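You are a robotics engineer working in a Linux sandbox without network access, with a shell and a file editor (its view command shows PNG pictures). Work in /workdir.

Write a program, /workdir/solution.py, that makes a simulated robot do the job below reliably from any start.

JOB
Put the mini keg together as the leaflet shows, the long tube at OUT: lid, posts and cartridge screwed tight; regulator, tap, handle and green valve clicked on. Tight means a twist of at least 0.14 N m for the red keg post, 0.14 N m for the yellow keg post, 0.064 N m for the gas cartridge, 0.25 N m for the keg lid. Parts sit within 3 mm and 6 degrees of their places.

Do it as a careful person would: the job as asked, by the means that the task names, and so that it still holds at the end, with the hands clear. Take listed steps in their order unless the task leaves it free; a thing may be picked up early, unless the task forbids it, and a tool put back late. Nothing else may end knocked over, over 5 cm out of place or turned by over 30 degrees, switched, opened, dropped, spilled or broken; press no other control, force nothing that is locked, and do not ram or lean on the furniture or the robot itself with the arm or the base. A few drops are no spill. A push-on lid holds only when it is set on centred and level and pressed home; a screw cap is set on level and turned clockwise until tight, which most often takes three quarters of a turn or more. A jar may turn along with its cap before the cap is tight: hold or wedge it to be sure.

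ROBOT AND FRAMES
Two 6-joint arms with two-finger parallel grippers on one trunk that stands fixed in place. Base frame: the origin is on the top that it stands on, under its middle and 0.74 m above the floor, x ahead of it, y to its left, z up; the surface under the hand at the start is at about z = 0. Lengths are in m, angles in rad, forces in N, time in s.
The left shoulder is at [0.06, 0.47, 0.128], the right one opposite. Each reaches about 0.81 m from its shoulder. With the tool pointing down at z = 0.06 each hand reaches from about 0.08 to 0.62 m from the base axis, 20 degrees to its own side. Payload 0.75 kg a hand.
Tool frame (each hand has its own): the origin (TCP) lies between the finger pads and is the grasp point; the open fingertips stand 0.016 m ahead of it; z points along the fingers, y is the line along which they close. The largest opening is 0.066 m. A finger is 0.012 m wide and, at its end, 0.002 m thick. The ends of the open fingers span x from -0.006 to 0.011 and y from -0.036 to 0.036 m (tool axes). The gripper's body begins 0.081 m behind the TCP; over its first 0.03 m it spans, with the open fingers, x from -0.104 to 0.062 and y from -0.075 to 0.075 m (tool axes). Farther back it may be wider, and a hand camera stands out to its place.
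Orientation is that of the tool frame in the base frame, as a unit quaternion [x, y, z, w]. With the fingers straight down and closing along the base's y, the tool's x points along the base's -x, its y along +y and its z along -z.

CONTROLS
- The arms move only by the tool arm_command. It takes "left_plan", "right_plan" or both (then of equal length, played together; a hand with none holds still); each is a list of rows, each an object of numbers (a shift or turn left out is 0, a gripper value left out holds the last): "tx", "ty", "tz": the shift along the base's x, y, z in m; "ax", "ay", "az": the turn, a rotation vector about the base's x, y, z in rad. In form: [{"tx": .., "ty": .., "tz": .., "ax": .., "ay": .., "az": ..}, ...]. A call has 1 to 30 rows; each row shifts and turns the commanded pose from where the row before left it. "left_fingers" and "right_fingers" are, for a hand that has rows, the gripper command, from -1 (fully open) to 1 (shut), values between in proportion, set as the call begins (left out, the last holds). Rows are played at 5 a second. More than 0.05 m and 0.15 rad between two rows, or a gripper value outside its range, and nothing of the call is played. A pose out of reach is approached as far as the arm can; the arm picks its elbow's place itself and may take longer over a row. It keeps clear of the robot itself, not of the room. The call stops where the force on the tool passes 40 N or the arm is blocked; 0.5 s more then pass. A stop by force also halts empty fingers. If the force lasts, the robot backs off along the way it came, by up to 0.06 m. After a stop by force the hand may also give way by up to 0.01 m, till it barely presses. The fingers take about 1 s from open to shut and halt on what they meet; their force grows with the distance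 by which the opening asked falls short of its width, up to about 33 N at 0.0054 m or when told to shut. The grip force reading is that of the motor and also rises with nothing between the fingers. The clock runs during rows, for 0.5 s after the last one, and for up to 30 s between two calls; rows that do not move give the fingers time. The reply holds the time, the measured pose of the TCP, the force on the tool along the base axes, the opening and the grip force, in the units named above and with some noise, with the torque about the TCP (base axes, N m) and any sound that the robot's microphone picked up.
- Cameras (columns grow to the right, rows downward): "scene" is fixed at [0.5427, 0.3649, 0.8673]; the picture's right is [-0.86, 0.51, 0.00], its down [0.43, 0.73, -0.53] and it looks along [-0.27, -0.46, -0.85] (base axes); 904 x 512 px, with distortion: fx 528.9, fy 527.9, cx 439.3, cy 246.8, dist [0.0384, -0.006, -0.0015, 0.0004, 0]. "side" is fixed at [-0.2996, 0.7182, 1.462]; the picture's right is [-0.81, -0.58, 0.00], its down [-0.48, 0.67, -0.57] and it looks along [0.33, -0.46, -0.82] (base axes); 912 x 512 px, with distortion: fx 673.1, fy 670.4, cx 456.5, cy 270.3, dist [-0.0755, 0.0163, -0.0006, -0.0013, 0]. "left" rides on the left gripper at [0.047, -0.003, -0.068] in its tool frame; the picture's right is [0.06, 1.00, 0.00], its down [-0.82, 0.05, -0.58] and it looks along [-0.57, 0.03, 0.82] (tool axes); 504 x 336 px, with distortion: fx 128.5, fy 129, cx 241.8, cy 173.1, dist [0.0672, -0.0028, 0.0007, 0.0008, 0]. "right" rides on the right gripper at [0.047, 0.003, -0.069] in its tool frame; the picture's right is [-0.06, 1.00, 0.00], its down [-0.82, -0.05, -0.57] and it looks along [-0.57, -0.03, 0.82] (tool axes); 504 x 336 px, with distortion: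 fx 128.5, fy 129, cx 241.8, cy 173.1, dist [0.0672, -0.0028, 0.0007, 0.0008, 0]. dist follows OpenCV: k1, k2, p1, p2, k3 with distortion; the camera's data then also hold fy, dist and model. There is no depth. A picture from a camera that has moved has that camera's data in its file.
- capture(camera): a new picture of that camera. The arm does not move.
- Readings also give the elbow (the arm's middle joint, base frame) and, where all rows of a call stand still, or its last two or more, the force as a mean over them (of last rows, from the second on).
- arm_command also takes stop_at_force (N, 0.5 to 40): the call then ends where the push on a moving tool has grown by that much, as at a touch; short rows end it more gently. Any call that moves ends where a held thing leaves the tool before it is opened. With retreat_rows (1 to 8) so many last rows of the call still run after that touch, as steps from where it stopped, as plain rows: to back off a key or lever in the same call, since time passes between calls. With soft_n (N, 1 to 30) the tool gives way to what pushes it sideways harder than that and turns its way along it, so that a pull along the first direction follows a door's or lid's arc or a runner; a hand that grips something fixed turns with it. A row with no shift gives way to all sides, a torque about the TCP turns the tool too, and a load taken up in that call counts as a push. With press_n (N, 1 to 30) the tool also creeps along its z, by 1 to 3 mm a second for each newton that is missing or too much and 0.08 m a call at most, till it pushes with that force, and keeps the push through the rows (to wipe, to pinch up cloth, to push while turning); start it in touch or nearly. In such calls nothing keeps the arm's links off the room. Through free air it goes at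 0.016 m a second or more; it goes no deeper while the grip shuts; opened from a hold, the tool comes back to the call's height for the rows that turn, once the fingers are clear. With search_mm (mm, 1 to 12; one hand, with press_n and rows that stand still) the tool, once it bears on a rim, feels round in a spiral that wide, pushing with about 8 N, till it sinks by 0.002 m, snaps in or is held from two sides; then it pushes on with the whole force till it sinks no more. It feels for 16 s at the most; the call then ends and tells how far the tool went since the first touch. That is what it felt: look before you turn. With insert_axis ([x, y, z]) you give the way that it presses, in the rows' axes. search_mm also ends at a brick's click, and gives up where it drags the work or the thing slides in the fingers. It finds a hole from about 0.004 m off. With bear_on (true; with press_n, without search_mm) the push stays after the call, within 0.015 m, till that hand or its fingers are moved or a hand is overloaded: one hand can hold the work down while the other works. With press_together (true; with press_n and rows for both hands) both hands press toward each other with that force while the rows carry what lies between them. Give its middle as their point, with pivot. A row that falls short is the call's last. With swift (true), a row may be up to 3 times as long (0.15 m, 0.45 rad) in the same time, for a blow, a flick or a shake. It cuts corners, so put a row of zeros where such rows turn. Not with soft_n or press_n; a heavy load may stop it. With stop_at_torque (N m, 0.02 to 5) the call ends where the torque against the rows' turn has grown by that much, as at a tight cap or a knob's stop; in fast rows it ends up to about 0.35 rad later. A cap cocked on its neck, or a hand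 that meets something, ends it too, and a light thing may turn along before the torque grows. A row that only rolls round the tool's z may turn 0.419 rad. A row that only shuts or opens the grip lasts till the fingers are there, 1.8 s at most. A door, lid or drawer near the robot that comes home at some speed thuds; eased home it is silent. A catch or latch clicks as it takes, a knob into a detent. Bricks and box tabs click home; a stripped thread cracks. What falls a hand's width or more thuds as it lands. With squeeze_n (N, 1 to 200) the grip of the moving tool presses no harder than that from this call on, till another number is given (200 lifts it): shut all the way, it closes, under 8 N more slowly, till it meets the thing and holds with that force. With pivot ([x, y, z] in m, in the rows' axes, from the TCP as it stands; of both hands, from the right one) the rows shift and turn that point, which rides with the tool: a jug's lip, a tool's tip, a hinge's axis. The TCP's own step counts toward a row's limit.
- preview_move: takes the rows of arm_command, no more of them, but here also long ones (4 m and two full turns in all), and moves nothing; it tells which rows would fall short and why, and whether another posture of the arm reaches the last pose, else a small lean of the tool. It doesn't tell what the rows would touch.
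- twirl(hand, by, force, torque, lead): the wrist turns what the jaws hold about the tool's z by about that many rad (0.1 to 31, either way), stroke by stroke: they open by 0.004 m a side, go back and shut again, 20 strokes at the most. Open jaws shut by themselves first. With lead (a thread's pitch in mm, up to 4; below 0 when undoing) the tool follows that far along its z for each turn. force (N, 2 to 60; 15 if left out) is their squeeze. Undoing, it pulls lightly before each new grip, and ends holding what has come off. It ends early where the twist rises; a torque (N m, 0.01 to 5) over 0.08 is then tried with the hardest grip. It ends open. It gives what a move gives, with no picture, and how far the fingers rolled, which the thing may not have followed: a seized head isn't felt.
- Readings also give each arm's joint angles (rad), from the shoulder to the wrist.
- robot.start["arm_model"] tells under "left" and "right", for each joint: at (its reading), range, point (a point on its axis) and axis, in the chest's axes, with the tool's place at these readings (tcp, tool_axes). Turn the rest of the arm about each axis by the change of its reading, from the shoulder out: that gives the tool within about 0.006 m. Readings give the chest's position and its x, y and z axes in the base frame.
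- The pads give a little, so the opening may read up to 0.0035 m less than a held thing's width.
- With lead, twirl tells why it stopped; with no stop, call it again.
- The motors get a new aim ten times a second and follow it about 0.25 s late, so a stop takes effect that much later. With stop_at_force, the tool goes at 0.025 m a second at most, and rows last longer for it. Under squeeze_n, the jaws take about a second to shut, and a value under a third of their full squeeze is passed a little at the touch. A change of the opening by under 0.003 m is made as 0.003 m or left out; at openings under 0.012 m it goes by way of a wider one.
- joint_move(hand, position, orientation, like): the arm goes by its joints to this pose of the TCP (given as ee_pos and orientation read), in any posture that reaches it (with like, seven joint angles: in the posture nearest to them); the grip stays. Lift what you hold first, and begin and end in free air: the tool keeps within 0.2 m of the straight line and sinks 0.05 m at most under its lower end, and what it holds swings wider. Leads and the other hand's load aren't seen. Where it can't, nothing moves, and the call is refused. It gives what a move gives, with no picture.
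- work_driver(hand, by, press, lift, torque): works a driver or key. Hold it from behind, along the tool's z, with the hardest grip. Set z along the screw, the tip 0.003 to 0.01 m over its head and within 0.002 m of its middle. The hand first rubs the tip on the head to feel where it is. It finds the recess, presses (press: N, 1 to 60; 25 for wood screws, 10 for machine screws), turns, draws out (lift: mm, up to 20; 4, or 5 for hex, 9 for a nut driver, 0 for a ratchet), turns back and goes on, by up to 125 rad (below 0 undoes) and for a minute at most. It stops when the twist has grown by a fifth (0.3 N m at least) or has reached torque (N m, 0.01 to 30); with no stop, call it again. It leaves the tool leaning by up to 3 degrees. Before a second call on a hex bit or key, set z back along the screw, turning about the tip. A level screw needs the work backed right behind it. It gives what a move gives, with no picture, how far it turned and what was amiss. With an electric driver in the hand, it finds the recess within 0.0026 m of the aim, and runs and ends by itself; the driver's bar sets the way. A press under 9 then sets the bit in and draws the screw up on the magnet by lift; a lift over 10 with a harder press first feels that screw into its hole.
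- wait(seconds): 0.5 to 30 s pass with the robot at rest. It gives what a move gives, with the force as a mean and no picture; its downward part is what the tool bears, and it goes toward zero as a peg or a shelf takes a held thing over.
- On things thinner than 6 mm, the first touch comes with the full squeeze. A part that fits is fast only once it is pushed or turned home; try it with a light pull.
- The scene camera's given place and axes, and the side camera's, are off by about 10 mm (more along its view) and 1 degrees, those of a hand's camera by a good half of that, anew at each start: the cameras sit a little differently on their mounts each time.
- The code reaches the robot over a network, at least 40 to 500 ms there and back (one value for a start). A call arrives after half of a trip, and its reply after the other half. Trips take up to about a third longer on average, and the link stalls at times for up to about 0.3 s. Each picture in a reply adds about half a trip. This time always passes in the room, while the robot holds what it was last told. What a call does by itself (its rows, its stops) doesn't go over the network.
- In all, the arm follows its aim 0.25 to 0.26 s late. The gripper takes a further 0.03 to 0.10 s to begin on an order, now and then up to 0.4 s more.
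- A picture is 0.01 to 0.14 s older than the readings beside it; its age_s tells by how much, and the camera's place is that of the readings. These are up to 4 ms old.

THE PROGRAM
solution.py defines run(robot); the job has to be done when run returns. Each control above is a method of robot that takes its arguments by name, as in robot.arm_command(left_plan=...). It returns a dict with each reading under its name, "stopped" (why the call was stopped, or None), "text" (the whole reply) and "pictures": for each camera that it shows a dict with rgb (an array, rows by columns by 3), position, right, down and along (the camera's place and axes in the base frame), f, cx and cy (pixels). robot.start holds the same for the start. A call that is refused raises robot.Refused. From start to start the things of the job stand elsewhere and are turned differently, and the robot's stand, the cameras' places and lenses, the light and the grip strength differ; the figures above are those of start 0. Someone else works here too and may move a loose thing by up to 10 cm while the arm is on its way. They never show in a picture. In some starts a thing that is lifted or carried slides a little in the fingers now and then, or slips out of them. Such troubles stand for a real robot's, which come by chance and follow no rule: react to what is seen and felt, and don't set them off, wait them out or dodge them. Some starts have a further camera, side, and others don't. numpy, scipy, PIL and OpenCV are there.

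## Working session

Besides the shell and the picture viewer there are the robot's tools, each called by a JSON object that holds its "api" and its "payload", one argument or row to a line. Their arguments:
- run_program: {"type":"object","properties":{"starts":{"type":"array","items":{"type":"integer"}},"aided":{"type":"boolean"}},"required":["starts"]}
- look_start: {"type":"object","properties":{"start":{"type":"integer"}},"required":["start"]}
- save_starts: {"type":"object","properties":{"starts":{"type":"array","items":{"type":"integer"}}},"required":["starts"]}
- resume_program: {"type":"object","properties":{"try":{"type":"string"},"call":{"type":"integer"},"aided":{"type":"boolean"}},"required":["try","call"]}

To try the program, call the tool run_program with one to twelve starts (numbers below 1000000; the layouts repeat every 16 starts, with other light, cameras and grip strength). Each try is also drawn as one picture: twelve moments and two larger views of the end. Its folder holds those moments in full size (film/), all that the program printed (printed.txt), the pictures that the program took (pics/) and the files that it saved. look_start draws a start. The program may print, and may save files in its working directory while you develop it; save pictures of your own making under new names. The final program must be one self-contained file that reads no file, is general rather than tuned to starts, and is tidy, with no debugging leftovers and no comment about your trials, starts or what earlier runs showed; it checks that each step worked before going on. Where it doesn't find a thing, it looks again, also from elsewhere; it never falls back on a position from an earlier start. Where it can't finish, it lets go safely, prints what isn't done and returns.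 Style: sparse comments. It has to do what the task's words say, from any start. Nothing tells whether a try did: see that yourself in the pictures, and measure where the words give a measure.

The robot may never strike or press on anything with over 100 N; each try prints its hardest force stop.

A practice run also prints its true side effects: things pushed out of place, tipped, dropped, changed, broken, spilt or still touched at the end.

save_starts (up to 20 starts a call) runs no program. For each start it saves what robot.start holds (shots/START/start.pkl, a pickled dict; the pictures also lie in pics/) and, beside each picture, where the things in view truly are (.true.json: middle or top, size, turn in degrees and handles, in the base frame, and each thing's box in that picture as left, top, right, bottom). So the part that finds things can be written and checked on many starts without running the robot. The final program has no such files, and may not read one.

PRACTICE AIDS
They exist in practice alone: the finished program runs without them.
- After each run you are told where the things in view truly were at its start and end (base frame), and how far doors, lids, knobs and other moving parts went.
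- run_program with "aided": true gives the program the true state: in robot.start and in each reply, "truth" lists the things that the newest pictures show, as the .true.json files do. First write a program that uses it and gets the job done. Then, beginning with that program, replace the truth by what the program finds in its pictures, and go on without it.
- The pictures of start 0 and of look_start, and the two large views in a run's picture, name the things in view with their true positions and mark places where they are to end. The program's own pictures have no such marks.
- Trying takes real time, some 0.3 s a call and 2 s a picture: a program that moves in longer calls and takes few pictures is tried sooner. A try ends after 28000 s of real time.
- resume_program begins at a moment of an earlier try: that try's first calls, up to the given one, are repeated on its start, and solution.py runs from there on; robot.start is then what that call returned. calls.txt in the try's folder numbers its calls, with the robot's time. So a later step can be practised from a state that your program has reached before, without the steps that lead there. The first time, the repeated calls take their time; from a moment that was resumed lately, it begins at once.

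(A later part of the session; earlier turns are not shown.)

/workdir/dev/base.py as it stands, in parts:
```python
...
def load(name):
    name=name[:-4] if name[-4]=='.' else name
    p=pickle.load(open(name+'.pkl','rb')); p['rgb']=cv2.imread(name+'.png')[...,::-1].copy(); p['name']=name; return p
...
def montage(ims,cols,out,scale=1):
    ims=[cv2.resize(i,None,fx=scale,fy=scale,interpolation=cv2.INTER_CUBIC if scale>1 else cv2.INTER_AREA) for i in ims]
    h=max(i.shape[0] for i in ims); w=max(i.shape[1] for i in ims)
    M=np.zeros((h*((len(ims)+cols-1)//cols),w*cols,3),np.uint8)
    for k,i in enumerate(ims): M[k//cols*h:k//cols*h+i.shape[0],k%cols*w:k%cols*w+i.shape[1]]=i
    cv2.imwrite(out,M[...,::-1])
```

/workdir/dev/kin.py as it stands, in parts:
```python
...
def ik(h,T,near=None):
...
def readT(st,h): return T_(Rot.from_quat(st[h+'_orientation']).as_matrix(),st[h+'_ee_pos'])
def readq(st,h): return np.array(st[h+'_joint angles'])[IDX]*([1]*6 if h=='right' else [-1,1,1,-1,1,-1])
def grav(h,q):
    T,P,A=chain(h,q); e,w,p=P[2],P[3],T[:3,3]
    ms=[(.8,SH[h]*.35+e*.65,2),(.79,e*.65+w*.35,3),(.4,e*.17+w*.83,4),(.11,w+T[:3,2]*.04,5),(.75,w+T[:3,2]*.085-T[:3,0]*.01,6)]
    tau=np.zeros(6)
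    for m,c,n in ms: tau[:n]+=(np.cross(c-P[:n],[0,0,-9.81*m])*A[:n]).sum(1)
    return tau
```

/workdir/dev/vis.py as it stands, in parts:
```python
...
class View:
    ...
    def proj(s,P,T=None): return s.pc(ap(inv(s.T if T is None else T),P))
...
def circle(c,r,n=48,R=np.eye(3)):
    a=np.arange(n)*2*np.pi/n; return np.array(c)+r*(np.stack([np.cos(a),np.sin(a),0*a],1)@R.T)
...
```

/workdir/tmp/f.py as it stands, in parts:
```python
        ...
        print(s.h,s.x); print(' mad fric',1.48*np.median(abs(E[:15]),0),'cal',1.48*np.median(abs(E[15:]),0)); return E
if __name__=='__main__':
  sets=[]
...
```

View /workdir/tmp/a.png

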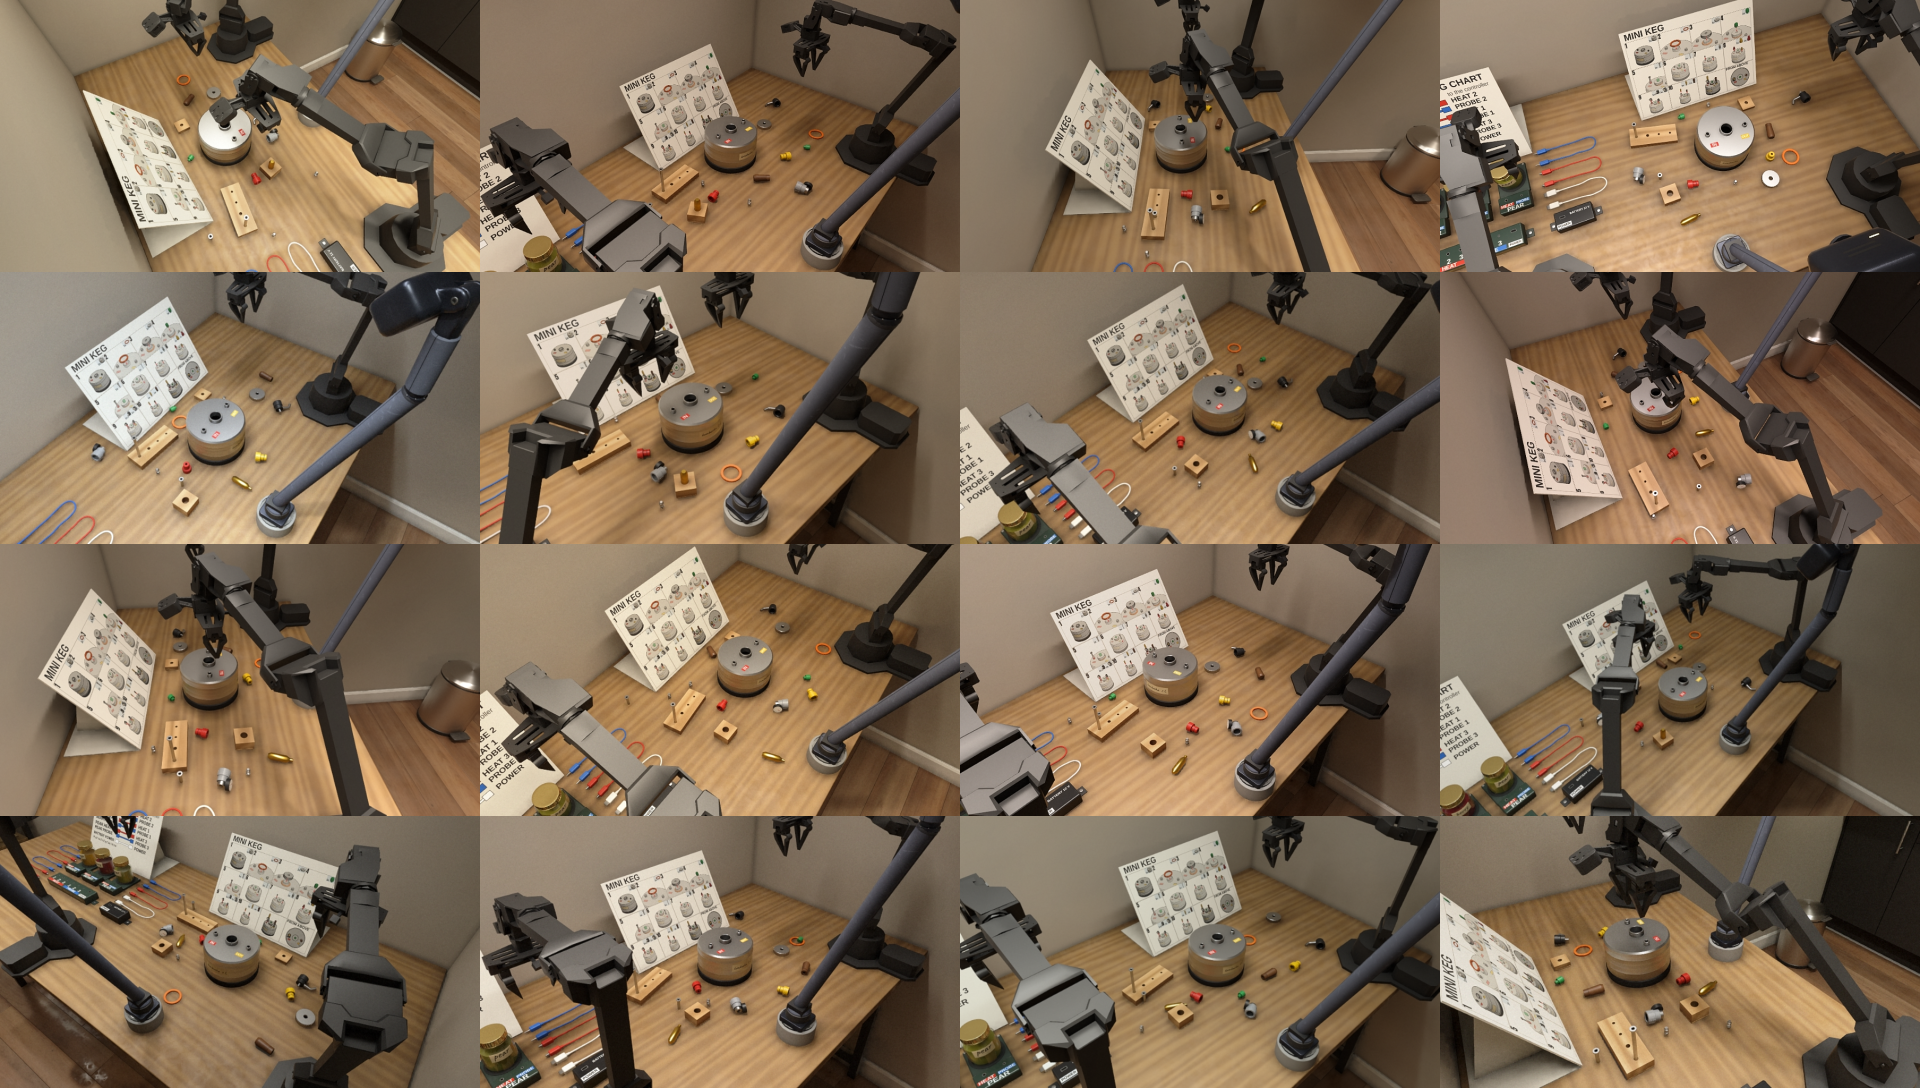

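View /workdir/tmp/b.png

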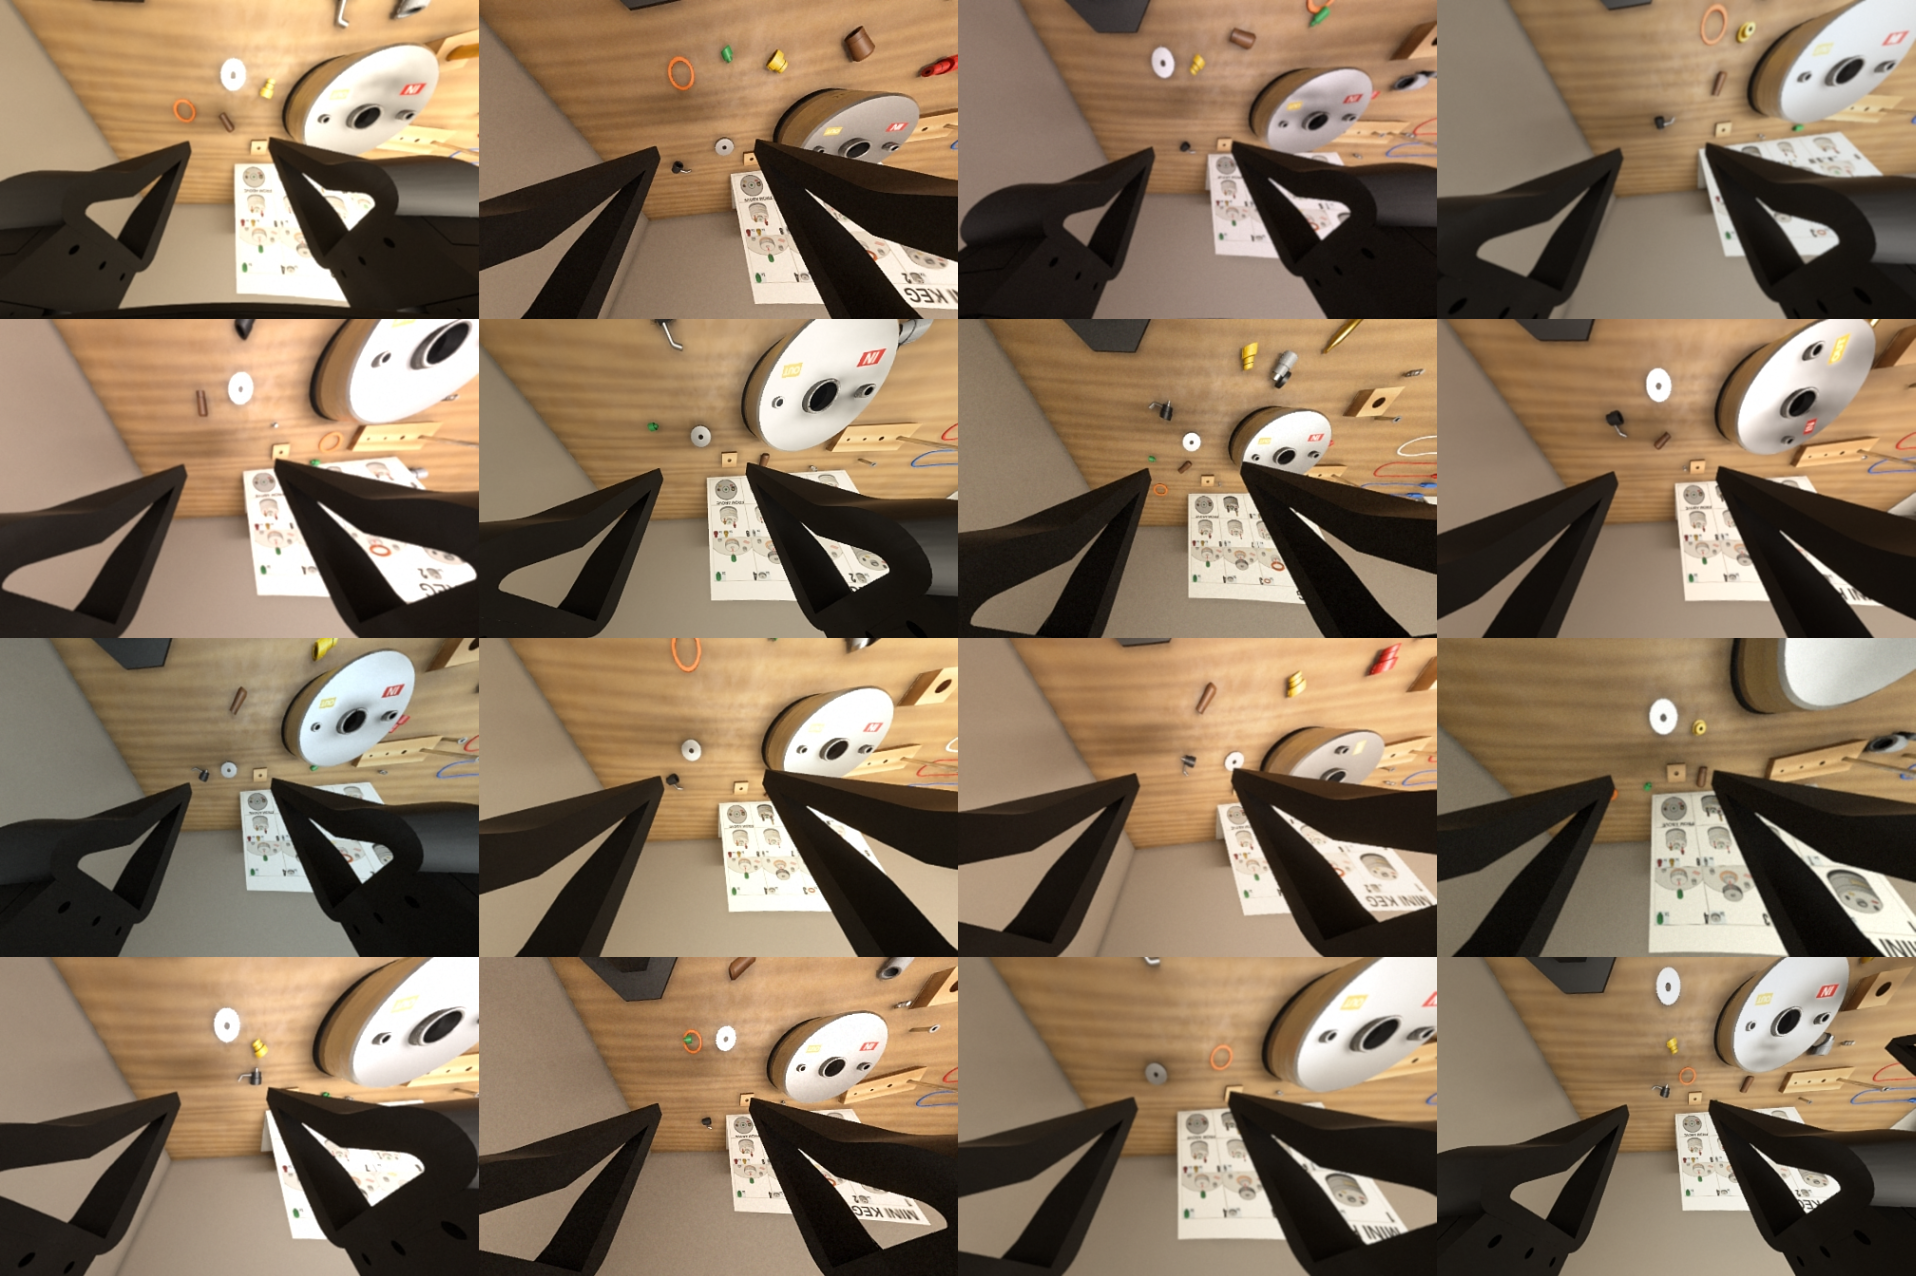

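```bash
cd /workdir && cat > tmp/b.py <<'E'
import sys; sys.path.insert(0,'dev')
from kin import *
for i in range(16):
    s=pickle.load(open(f'shots/{i}/start.pkl','rb'))
    for h in ('left','right'):
        v=View(s['pictures'][h]); X=inv(readT(s,h))@v.T
        print(i,h[0],v.rgb.shape[:2],v.f.round(1),v.c.round(0),v.d.round(3),(X[:3,3]*1e3).round(1),X[:3,2].round(3),X[:3,0].round(3), 'ee',np.round(s[h+'_ee_pos'],2))
print(s.keys()); print(s['arm_model'])
E
python tmp/b.py
```

```text
0 l (336, 504) [128.5 129. ] [242. 173.] [ 0.067 -0.003  0.001  0.001  0.   ] [ 47.4  -2.1 -68.9] [-0.572  0.034  0.819] [0.061 0.998 0.001] ee [0.29 0.04 0.24]
0 r (336, 504) [128.5 129. ] [242. 173.] [ 0.067 -0.003  0.001  0.001  0.   ] [ 47.9   3.  -67.8] [-0.572 -0.036  0.819] [-0.06   0.998  0.002] ee [ 0.31 -0.28  0.26]
1 l (336, 504) [128.5 129. ] [242. 173.] [ 0.067 -0.003  0.001  0.001  0.   ] [ 47.5  -2.2 -68.7] [-0.572  0.034  0.82 ] [0.06  0.998 0.001] ee [0.4  0.47 0.26]
1 r (336, 504) [128.5 129. ] [242. 173.] [ 0.067 -0.003  0.001  0.001  0.   ] [ 48.2   3.  -67.6] [-0.572 -0.033  0.819] [-0.059  0.998 -0.001] ee [ 0.31 -0.41  0.27]
2 l (336, 504) [128.5 129. ] [242. 173.] [ 0.067 -0.003  0.001  0.001  0.   ] [ 47.6  -2.2 -68.7] [-0.573  0.036  0.819] [ 0.06   0.998 -0.001] ee [0.29 0.01 0.24]
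2 r (336, 504) [128.5 129. ] [242. 173.] [ 0.067 -0.003  0.001  0.001  0.   ] [ 47.9   3.1 -67.9] [-0.574 -0.034  0.818] [-0.059  0.998 -0.001] ee [ 0.28 -0.31  0.32]
3 l (336, 504) [128.5 129. ] [242. 173.] [ 0.067 -0.003  0.001  0.001  0.   ] [ 45.9  -1.9 -69. ] [-0.573  0.033  0.819] [0.06  0.998 0.001] ee [0.3  0.47 0.32]
3 r (336, 504) [128.5 129. ] [242. 173.] [ 0.067 -0.003  0.001  0.001  0.   ] [ 47.1   3.8 -67.6] [-0.573 -0.034  0.819] [-0.061  0.998 -0.001] ee [ 0.33 -0.43  0.32]
4 l (336, 504) [128.5 129. ] [242. 173.] [ 0.067 -0.003  0.001  0.001  0.   ] [ 46.7  -1.8 -69.1] [-0.573  0.035  0.819] [ 0.059  0.998 -0.001] ee [0.4  0.47 0.29]
4 r (336, 504) [128.5 129. ] [242. 173.] [ 0.067 -0.003  0.001  0.001  0.   ] [ 48.2   3.7 -67.4] [-0.573 -0.033  0.819] [-0.06   0.998 -0.001] ee [ 0.34 -0.39  0.3 ]
5 l (336, 504) [128.5 129. ] [242. 173.] [ 0.067 -0.003  0.001  0.001  0.   ] [ 47.4  -1.8 -68.9] [-0.574  0.034  0.818] [0.061 0.998 0.001] ee [0.29 0.03 0.24]
5 r (336, 504) [128.5 129. ] [242. 173.] [ 0.067 -0.003  0.001  0.001  0.   ] [ 48.1   3.4 -67.7] [-0.575 -0.036  0.818] [-0.06   0.998  0.001] ee [ 0.33 -0.26  0.28]
6 l (336, 504) [128.5 129. ] [242. 173.] [ 0.067 -0.003  0.001  0.001  0.   ] [ 46.1  -2.9 -68.9] [-0.574  0.035  0.818] [ 0.06   0.998 -0.001] ee [0.3  0.47 0.32]
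6 r (336, 504) [128.5 129. ] [242. 173.] [ 0.067 -0.003  0.001  0.001  0.   ] [ 46.2   3.4 -67.8] [-0.573 -0.033  0.819] [-0.06   0.998 -0.001] ee [ 0.29 -0.31  0.32]
7 l (336, 504) [128.5 129. ] [242. 173.] [ 0.067 -0.003  0.001  0.001  0.   ] [ 47.6  -2.6 -68.9] [-0.573  0.033  0.819] [0.06  0.998 0.002] ee [0.29 0.02 0.24]
7 r (336, 504) [128.5 129. ] [242. 173.] [ 0.067 -0.003  0.001  0.001  0.   ] [ 47.8   2.2 -67.4] [-0.573 -0.034  0.819] [-0.06   0.998 -0.001] ee [ 0.29 -0.3   0.3 ]
8 l (336, 504) [128.5 129. ] [242. 173.] [ 0.067 -0.003  0.001  0.001  0.   ] [ 46.9  -2.1 -69.1] [-0.574  0.035  0.818] [ 0.06   0.998 -0.   ] ee [0.29 0.03 0.24]
8 r (336, 504) [128.5 129. ] [242. 173.] [ 0.067 -0.003  0.001  0.001  0.   ] [ 48.    3.5 -67.3] [-0.574 -0.035  0.818] [-0.059  0.998  0.001] ee [ 0.31 -0.28  0.34]
9 l (336, 504) [128.5 129. ] [242. 173.] [ 0.067 -0.003  0.001  0.001  0.   ] [ 46.6  -2.  -69. ] [-0.576  0.034  0.817] [0.06  0.998 0.001] ee [0.4  0.47 0.31]
9 r (336, 504) [128.5 129. ] [242. 173.] [ 0.067 -0.003  0.001  0.001  0.   ] [ 47.3   3.9 -67. ] [-0.575 -0.035  0.818] [-0.06   0.998 -0.   ] ee [ 0.32 -0.36  0.31]
10 l (336, 504) [128.5 129. ] [242. 173.] [ 0.067 -0.003  0.001  0.001  0.   ] [ 46.9  -2.2 -68.7] [-0.574  0.034  0.818] [0.06  0.998 0.   ] ee [0.4  0.47 0.3 ]
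10 r (336, 504) [128.5 129. ] [242. 173.] [ 0.067 -0.003  0.001  0.001  0.   ] [ 47.5   3.6 -67.5] [-0.573 -0.035  0.818] [-0.061  0.998  0.   ] ee [ 0.31 -0.43  0.3 ]
11 l (336, 504) [128.5 129. ] [242. 173.] [ 0.067 -0.003  0.001  0.001  0.   ] [ 46.9  -3.7 -69.2] [-0.573  0.037  0.818] [ 0.063  0.998 -0.001] ee [0.34 0.09 0.24]
11 r (336, 504) [128.5 129. ] [242. 173.] [ 0.067 -0.003  0.001  0.001  0.   ] [ 45.8   2.5 -67.5] [-0.575 -0.034  0.818] [-0.06   0.998 -0.   ] ee [ 0.35 -0.22  0.24]
12 l (336, 504) [128.5 129. ] [242. 173.] [ 0.067 -0.003  0.001  0.001  0.   ] [ 47.5  -3.7 -68.9] [-0.573  0.034  0.819] [0.059 0.998 0.   ] ee [0.4  0.47 0.27]
12 r (336, 504) [128.5 129. ] [242. 173.] [ 0.067 -0.003  0.001  0.001  0.   ] [ 46.5   2.  -67.3] [-0.573 -0.034  0.819] [-0.06   0.998 -0.001] ee [ 0.31 -0.37  0.27]
13 l (336, 504) [128.5 129. ] [242. 173.] [ 0.067 -0.003  0.001  0.001  0.   ] [ 47.5  -3.1 -68.8] [-0.574  0.032  0.818] [0.059 0.998 0.003] ee [0.39 0.47 0.2 ]
13 r (336, 504) [128.5 129. ] [242. 173.] [ 0.067 -0.003  0.001  0.001  0.   ] [ 47.    1.9 -67.6] [-0.573 -0.037  0.818] [-0.061  0.998  0.003] ee [ 0.28 -0.31  0.35]
14 l (336, 504) [128.5 129. ] [242. 173.] [ 0.067 -0.003  0.001  0.001  0.   ] [ 46.6  -2.2 -68.9] [-0.574  0.034  0.818] [0.06  0.998 0.   ] ee [0.4  0.47 0.28]
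14 r (336, 504) [128.5 129. ] [242. 173.] [ 0.067 -0.003  0.001  0.001  0.   ] [ 47.3   3.7 -67.7] [-0.573 -0.035  0.819] [-0.06   0.998  0.   ] ee [ 0.38 -0.33  0.28]
15 l (336, 504) [128.5 129. ] [242. 173.] [ 0.067 -0.003  0.001  0.001  0.   ] [ 48.1  -3.1 -68.9] [-0.574  0.035  0.818] [0.062 0.998 0.001] ee [0.29 0.01 0.24]
15 r (336, 504) [128.5 129. ] [242. 173.] [ 0.067 -0.003  0.001  0.001  0.   ] [ 47.3   2.  -67.8] [-0.572 -0.035  0.819] [-0.059  0.998  0.001] ee [ 0.3  -0.29  0.34]
dict_keys(['stopped', 'text', 'clock', 'left_ee_pos', 'left_orientation', 'left_wrist_force', 'left_torque', 'left_opening', 'left_grasp_force', 'left_joint angles', 'left_elbow', 'right_ee_pos', 'right_orientation', 'right_wrist_force', 'right_torque', 'right_opening', 'right_grasp_force', 'right_joint angles', 'right_elbow', 'chest position', 'chest axes', 'pictures', 'arm_model'])
{'left': {'at': [1.11195, 0.81367, 0.0, 0.23213, 0.0, 2.11324, 1.10636], 'range': [[-3.05433, 3.05433], [-1.81514, 1.22173], [0.0, 0.0], [0.03491, 3.10669], [-3.05433, 3.05433], [-1.8326, 2.19911], [-3.05433, 3.05433]], 'point': [[0.06, 0.47, -0.048], [0.06, 0.47, 0.0], [0.06, 0.47, 0.0], [0.1747, 0.2378, 0.1628], [0.2513, 0.0827, 0.263], [0.2897, 0.0051, 0.3131], [0.2889, 0.0067, 0.2084]], 'axis': [[0.0, 0.0, -1.0], [0.8966, 0.4429, 0.0], [0.0, 0.0, 0.0], [0.8966, 0.4429, 0.0], [-0.3833, 0.7758, -0.5012], [0.8966, 0.4429, 0.0], [0.0078, -0.0156, 0.9998]], 'slides': [False, False, False, False, False, False, False], 'tcp': [0.2882, 0.0082, 0.1134], 'tool_axes': [[-1.0, 0.0048, 0.007], [0.0049, 0.9999, 0.0156], [-0.007, 0.0156, -0.9999]]}, 'right': {'at': [0.64123, -0.1206, 0.0, 1.31511, -0.00192, 1.95878, 0.636], 'range': [[-3.05433, 3.05433], [-1.81514, 1.22173], [0.0, 0.0], [0.03491, 3.10669], [-3.05433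, 3.05433], [-1.8326, 2.19911], [-3.05433, 3.05433]], 'point': [[0.06, -0.47, -0.048], [0.06, -0.47, 0.0], [0.06, -0.47, 0.0], [0.0785, -0.4562, 0.305], [0.2275, -0.345, 0.3785], [0.302, -0.2893, 0.4153], [0.3012, -0.2902, 0.3105]], 'axis': [[0.0, 0.0, 1.0], [-0.5982, 0.8014, 0.0], [0.0, 0.0, 0.0], [-0.5982, 0.8014, 0.0], [0.7453, 0.5563, 0.3674], [-0.5976, 0.8018, -0.0018], [-0.0084, -0.0084, -0.9999]], 'slides': [False, False, False, False, False, False, False], 'tcp': [0.3005, -0.291, 0.2155], 'tool_axes': [[-1.0, -0.0037, 0.0076], [-0.0038, 1.0, -0.0084], [-0.0076, -0.0084, -0.9999]]}}
```

```bash
cd /workdir && ls runs/007_start8/my | grep png | tr '\n' ' '; cat > tmp/m.py <<'E'
import sys,glob; sys.path.insert(0,'dev')
from base import *
fs=sorted(glob.glob('runs/007_start8/my/*left_hand.png'))
g=lambda f:(255*(cv2.imread(f)[...,::-1]/255.)**.55).astype(np.uint8)
montage([g(f)[:230,100:400] for f in fs]+[g(f)[80:310,100:400] for f in sorted(glob.glob('runs/007_start8/my/*right_fing.png'))[0:6:2]],3,'tmp/a.png',2.2)
E
python tmp/m.py
```

```text
0005_right_fing.png 0007_right_fing.png 0009_right_fing.png 0011_right_fing.png 0013_right_fing.png 0015_right_fing.png 0017_right_fing.png 0021_left_fing.png 0023_left_fing.png 0025_left_fing.png 0027_left_fing.png 0029_left_fing.png 0031_left_fing.png 0033_left_fing.png 0037_left_hand.png 0038_right_hand.png 0040_left_hand.png 0041_right_hand.png 0043_left_hand.png 0044_right_hand.png 
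```

View /workdir/tmp/a.png

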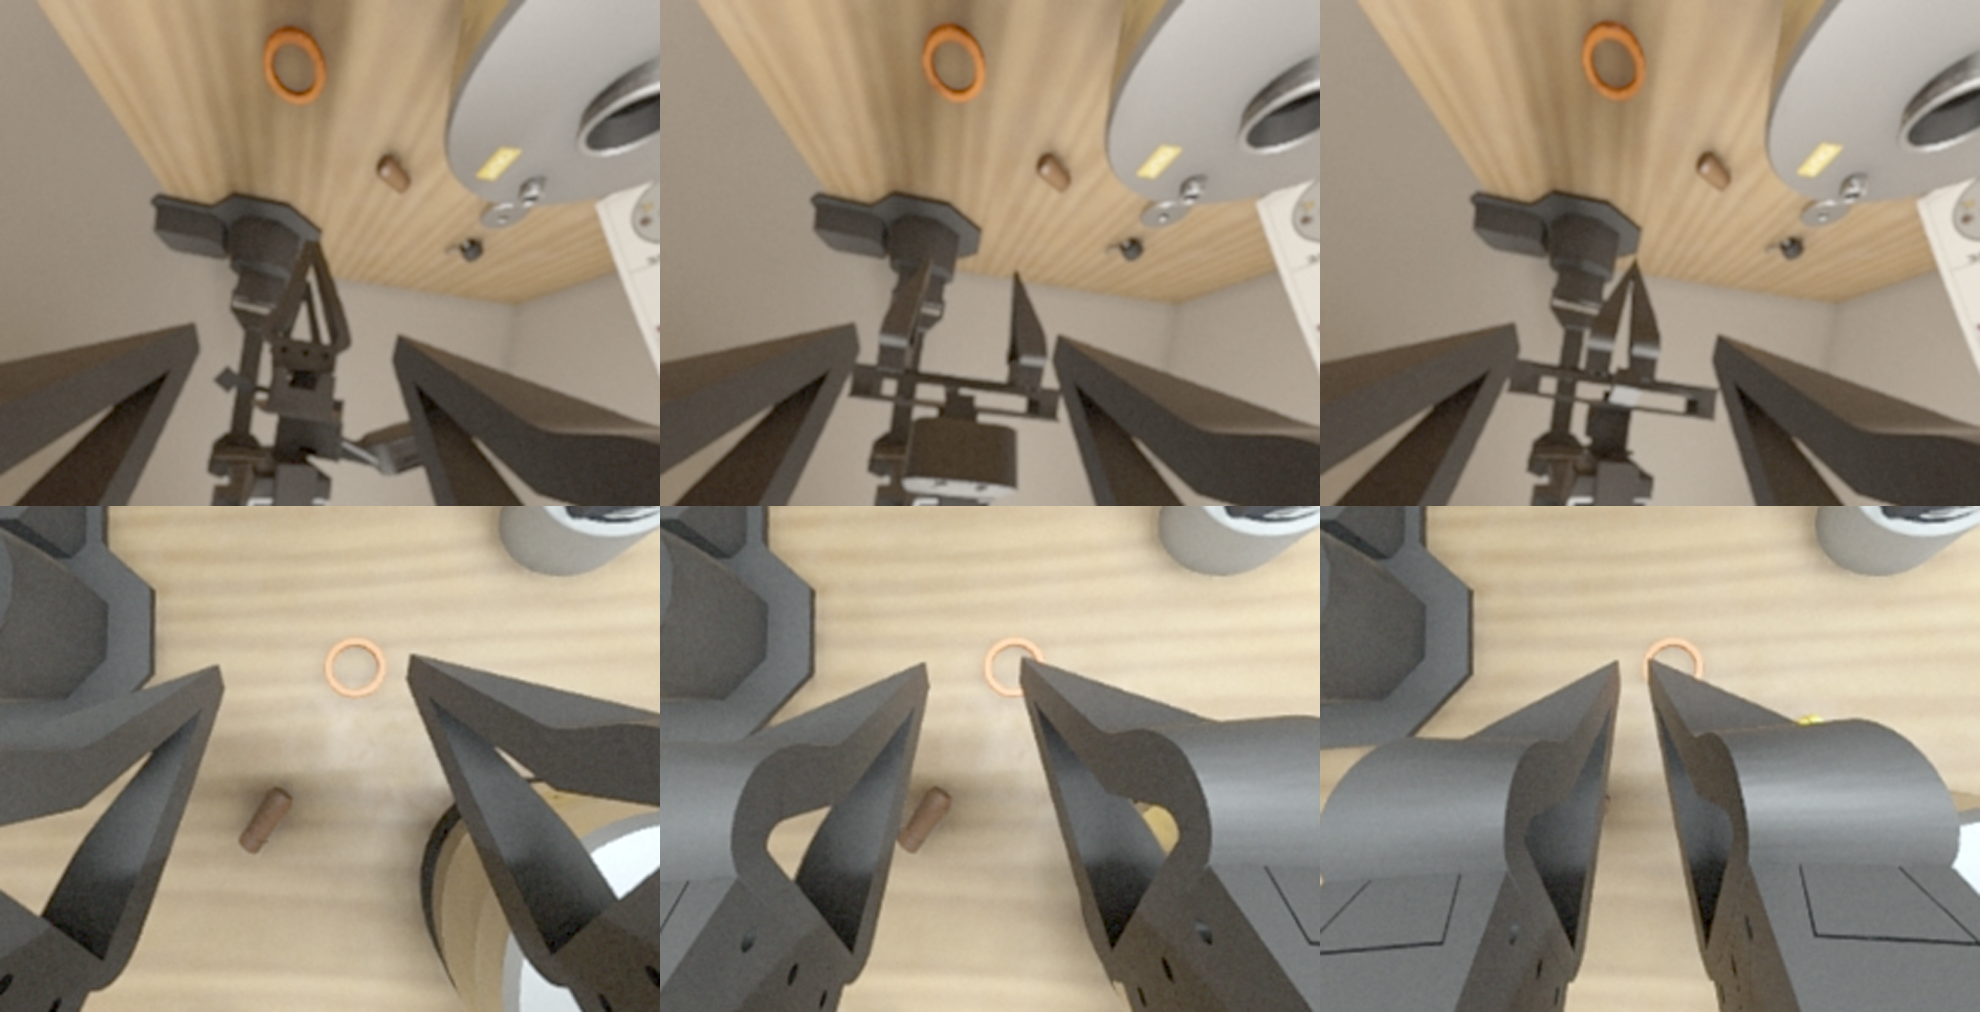

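```bash
cd /workdir && cat > tmp/m.py <<'E'
import sys,glob; sys.path.insert(0,'dev')
from base import *
def grid(f,box,s,gam=.55,step=20):
    im=(255*(cv2.imread(f)[...,::-1]/255.)**gam).astype(np.uint8); x0,y0,x1,y1=box
    im=cv2.resize(im[y0:y1,x0:x1],None,fx=s,fy=s,interpolation=cv2.INTER_CUBIC)
    for x in range(-(-x0//step)*step,x1,step):
        for y in range(-(-y0//step)*step,y1,step): cv2.circle(im,(int((x-x0+.5)*s),int((y-y0+.5)*s)),1,(255,0,0),-1)
        cv2.putText(im,str(x),(int((x-x0)*s)-10,12),0,.38,(0,0,255))
    for y in range(-(-y0//step)*step,y1,step): cv2.putText(im,str(y),(0,int((y-y0)*s)+4),0,.38,(0,0,255))
    return im
if __name__=='__main__':
  fs=sorted(glob.glob('runs/007_start8/my/*right_fing.png'))
  montage([grid(fs[i],(230,130,504,336),3.4) for i in (0,1,2,4)],2,'tmp/a.png',1)
E
python tmp/m.py
```

```text
(no output)
```

View /workdir/tmp/a.png

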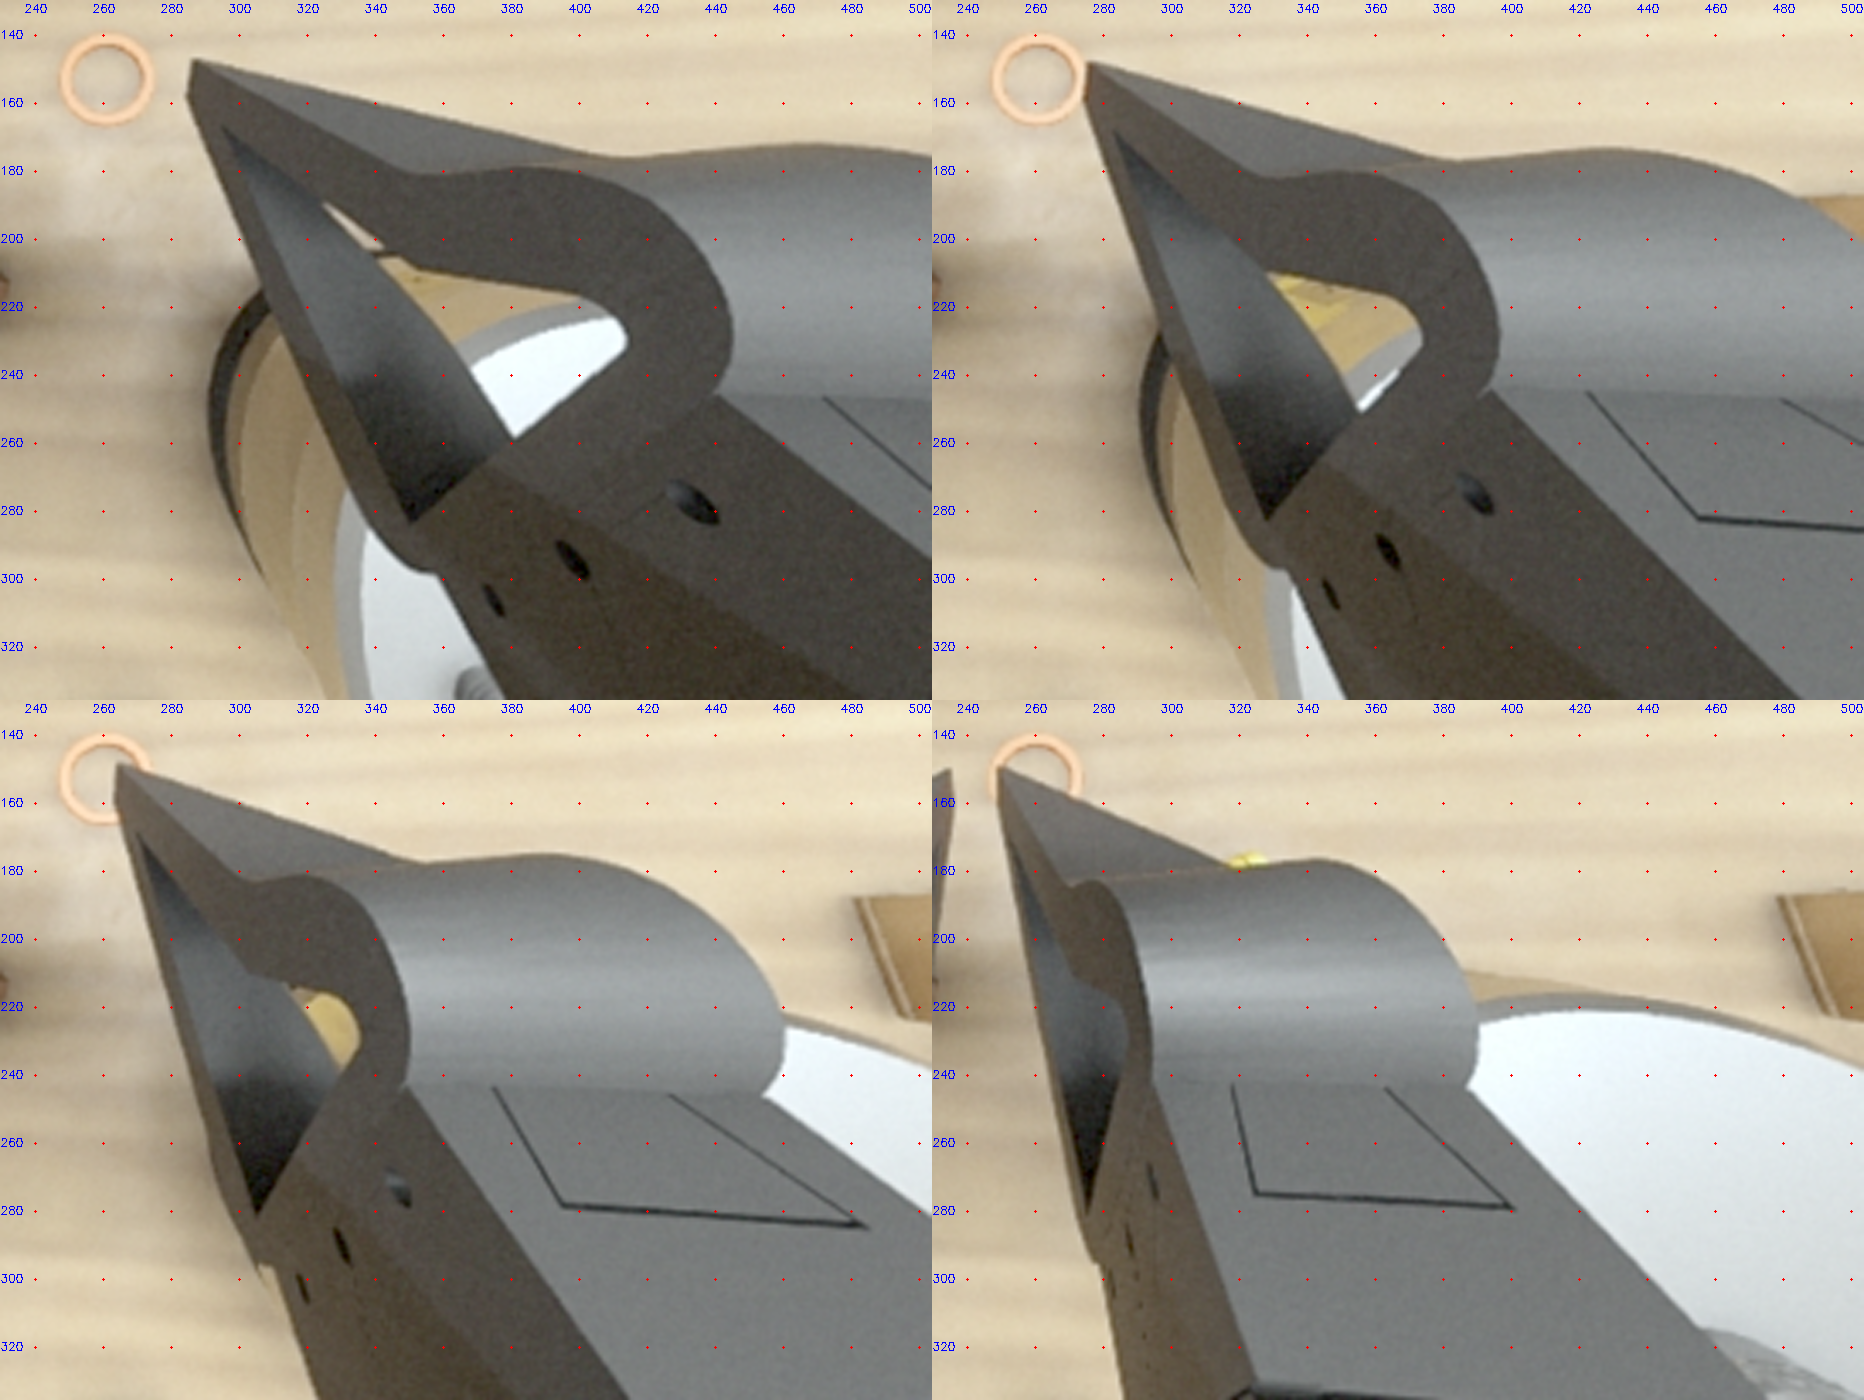

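```bash
cd /workdir && cat > tmp/b.py <<'E'
import sys,glob; sys.path.insert(0,'dev')
from kin import *
fs=sorted(glob.glob('runs/007_start8/my/*right_fing.png')); v=View(load(fs[0]))
X=inv(readT(v.p['state'],'right'))@v.T; print(X)
op=np.array([65.9,49.9,33,9.9])/2e3
N=None
P=dict(A=[(286.3,147),(275.3,147.7),(264,148.3),(249,149.3)],B=[(284.6,158),(274.2,158.5),(263,159.5),(248.7,160)],
C=[(412,176),(384,177),(356,177.5),(317,179)],D=[(351,181.5),(328,182.5),(304,183.5),(271,184.5)],E=[(295,166.5),(282.7,167.5),(270,168),N],
F=[(350.7,283.5),(328,282.5),(305.5,282),(275.5,281)],G=[(358,298.5),(334.5,297.5),(310,297),(279,296)],H=[(440.5,245.5),(394.5,244.7),(348.5,243.5),N],
I=[(337,283),(317,282),(298,281),N],J=[(465,172),(428,173.5),(392,175),(342,176.5)],K=[N,N,(453.5,245.5),(387,243.5)],L=[(445,229),(396.5,228),(350,227.5),N],M=[N,N,(460.5,229),(390,228)],
h=[(400,216),(365,216),(327,216),N],k=[(354,208.5),(329,209.5),(304,210.5),(271,211)])
for k,l in P.items():
    f=lambda p:np.concatenate([v.proj(p+[0,o,0],X)-u for o,u in zip(op,l) if u])
    r=least_squares(f,[0,0.001,-.02],x_scale=.01); print(k,(r.x*1e3).round(1),np.abs(r.fun).max().round(2))
E
python tmp/b.py
```

```text
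[[-0.0606 -0.8163 -0.5745  0.0471]
 [ 0.9982 -0.0491 -0.0355  0.0036]
 [ 0.0008 -0.5756  0.8177 -0.0674]
 [ 0.      0.      0.      1.    ]]
A [ 5.   1.5 23.8] 0.1
B [-3.4  0.9 22. ] 0.25
C [ 17.4  23.5 -31. ] 1.36
D [ 14.7   8.  -29.7] 0.8
E [-1.4  3.2  6.2] 0.2
F [-19.9   8.1 -48.1] 0.38
G [-21.8   8.6 -51.7] 0.38
H [ 16.2   8.6 -51.9] 0.74
I [-29.1   7.7 -45.4] 0.47
J [ 22.3  26.6 -36.4] 2.05
K [ 15.5  28.2 -51.3] 0.02
L [ 19.7   8.5 -50.4] 0.19
M [ 19.5  27.6 -50.3] 0.04
h [ 16.5   7.8 -45.2] 1.35
k [  7.9   7.  -36.4] 0.71
```

```bash
cd /workdir && cat > tmp/e.py <<'E'
import sys,glob; sys.path.insert(0,'dev')
from kin import *
for run in ('runs/006_start0','runs/006_start8'):
  L=pickle.load(open(run+'/log.pkl','rb'))
  for h in ('right','left'):
    rows=[]; prev=None; pq=None
    for l in L:
        if l['name']=='arm_command' and h+'_plan' in l['args'] and 'cmd' in l:
            c=l['cmd'][h]; q=ik(h,readT(l['r'],h),readq(l['r'],h))
            if prev is not None: rows.append((c-q,q-pq,grav(h,q),c-prev,q))
            prev=c; pq=q
    E,D,G,DC,Q=map(np.array,zip(*rows)); print(run,h,len(E))
    for j in range(6):
        for name,ok in (('big',abs(D[:,j])>.05),('small',(abs(D[:,j])>.001)&(abs(D[:,j])<.05))):
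            A=np.stack([np.sign(D[ok,j]),G[ok,j],np.ones(ok.sum())],1)
            if j in(0,5): A=A[:,[0,2]]
            x=np.linalg.lstsq(A,E[ok,j],rcond=None)[0]; print('  j',j,name,ok.sum(),(x*1e3).round(2),'rms',((A@x-E[ok,j]).std()*1e3).round(2),'G',G[ok,j].min().round(2),G[ok,j].max().round(2),end=' |')
        print()
E
python tmp/e.py; cat runs/006_start0/calls.txt | head -20
```

```text
runs/006_start0 right 69
  j 0 big 21 [ 0.05 -0.37] rms 12.74 G 0.0 0.0 |  j 0 small 37 [ 2.71 -1.01] rms 2.51 G 0.0 0.0 |
  j 1 big 19 [12.37 -2.42  6.49] rms 6.53 G 1.86 9.19 |  j 1 small 24 [  5.43 -16.04 118.6 ] rms 8.67 G 7.31 8.86 |
  j 2 big 20 [  8.45 -63.38 285.16] rms 10.69 G 4.33 4.58 |  j 2 small 38 [  3.52 -55.66 240.02] rms 6.48 G 4.29 4.62 |
  j 3 big 22 [ 4.11 23.42 -3.58] rms 15.03 G -0.33 0.29 |  j 3 small 40 [ 1.84 53.37  0.44] rms 3.53 G -0.1 0.08 |
  j 4 big 23 [  2.83   3.71 -12.33] rms 14.43 G 0.01 0.37 |  j 4 small 38 [  1.33 -11.21   6.51] rms 4.0 G 0.2 0.26 |
  j 5 big 24 [-2.3   0.45] rms 11.44 G -0.04 0.04 |  j 5 small 39 [ 1.54 -4.67] rms 4.1 G 0.01 0.02 |
runs/006_start0 left 73
  j 0 big 17 [ 1.51 -1.16] rms 5.89 G 0.0 0.0 |  j 0 small 39 [ 1.8  -1.84] rms 2.81 G 0.0 0.0 |
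  j 1 big 19 [18.72 -4.39 30.48] rms 16.22 G 1.92 11.1 |  j 1 small 34 [  5.27   7.44 -76.07] rms 9.99 G 9.48 10.64 |
  j 2 big 24 [  17.56 -163.78  745.9 ] rms 28.48 G 4.34 4.69 |  j 2 small 41 [   1.52 -638.8  2870.02] rms 7.61 G 4.44 4.54 |
  j 3 big 19 [  5.13 -58.63   0.56] rms 18.48 G -0.22 0.26 |  j 3 small 47 [ 1.   -6.31  4.59] rms 6.07 G -0.14 0.15 |
  j 4 big 21 [ 20.01 184.05 -65.18] rms 30.3 G 0.08 0.45 |  j 4 small 44 [ -1.47 311.03 -67.61] rms 11.66 G 0.13 0.31 |
  j 5 big 25 [ 2.2  -1.29] rms 18.41 G -0.04 0.05 |  j 5 small 41 [ 1.65 -2.36] rms 3.37 G -0.02 -0.01 |
runs/006_start8 right 69
  j 0 big 21 [-1.04 -2.23] rms 9.79 G 0.0 0.0 |  j 0 small 41 [ 2.27 -4.08] rms 2.25 G 0.0 0.0 |
  j 1 big 17 [14.12 -3.9  23.64] rms 6.32 G 1.75 8.86 |  j 1 small 20 [ 7.81 -7.53 55.15] rms 8.06 G 6.95 8.48 |
  j 2 big 20 [  8.29 -59.3  254.48] rms 9.84 G 4.32 4.57 |  j 2 small 34 [  2.49 -38.   155.32] rms 6.18 G 4.27 4.61 |
  j 3 big 22 [ 5.8  37.44 -3.22] rms 16.63 G -0.33 0.29 |  j 3 small 38 [ 2.61 68.94  0.77] rms 2.54 G -0.1 0.08 |
  j 4 big 23 [ 4.49  6.52 -9.57] rms 14.71 G 0.01 0.37 |  j 4 small 37 [  2.64 -14.64   8.92] rms 3.94 G 0.2 0.26 |
  j 5 big 24 [-3.45  0.19] rms 8.9 G -0.04 0.04 |  j 5 small 40 [ 2.26 -6.64] rms 4.3 G 0.01 0.02 |
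runs/006_start8 left 71
  j 0 big 19 [ 2.15 -0.74] rms 6.31 G 0.0 0.0 |  j 0 small 33 [ 1.21 -1.33] rms 2.72 G 0.0 0.0 |
  j 1 big 19 [22.98 -3.98 31.43] rms 12.23 G 1.93 11.16 |  j 1 small 33 [ 7.21 -5.74 57.63] rms 9.2 G 9.09 10.85 |
  j 2 big 24 [ 21.74 -70.4  314.53] rms 24.17 G 4.36 4.67 |  j 2 small 34 [  2.63 -15.29  55.2 ] rms 5.22 G 4.52 4.55 |
  j 3 big 19 [  4.8  -57.11   2.92] rms 17.99 G -0.15 0.33 |  j 3 small 44 [-0.09  3.8   4.98] rms 5.14 G -0.13 0.16 |
  j 4 big 19 [ 13.71  88.84 -30.1 ] rms 29.52 G 0.07 0.45 |  j 4 small 41 [ -1.93  65.68 -11.18] rms 10.48 G 0.16 0.33 |
  j 5 big 23 [0.26 0.87] rms 18.41 G -0.04 0.04 |  j 5 small 44 [ 2.16 -2.82] rms 2.8 G -0.02 -0.01 |
1 2.8 s arm_command
2 4.4 s arm_command
3 7.2 s arm_command
4 8.2 s arm_command
5 8.3 s capture
6 9.3 s arm_command
7 10.3 s arm_command
8 11.3 s arm_command
9 11.4 s capture
10 12.4 s arm_command
11 13.4 s arm_command
12 14.4 s arm_command
13 14.5 s capture
14 15.6 s arm_command
15 16.5 s arm_command
16 17.6 s arm_command
17 17.6 s capture
18 18.7 s arm_command
19 19.7 s arm_command
20 20.7 s arm_command
```

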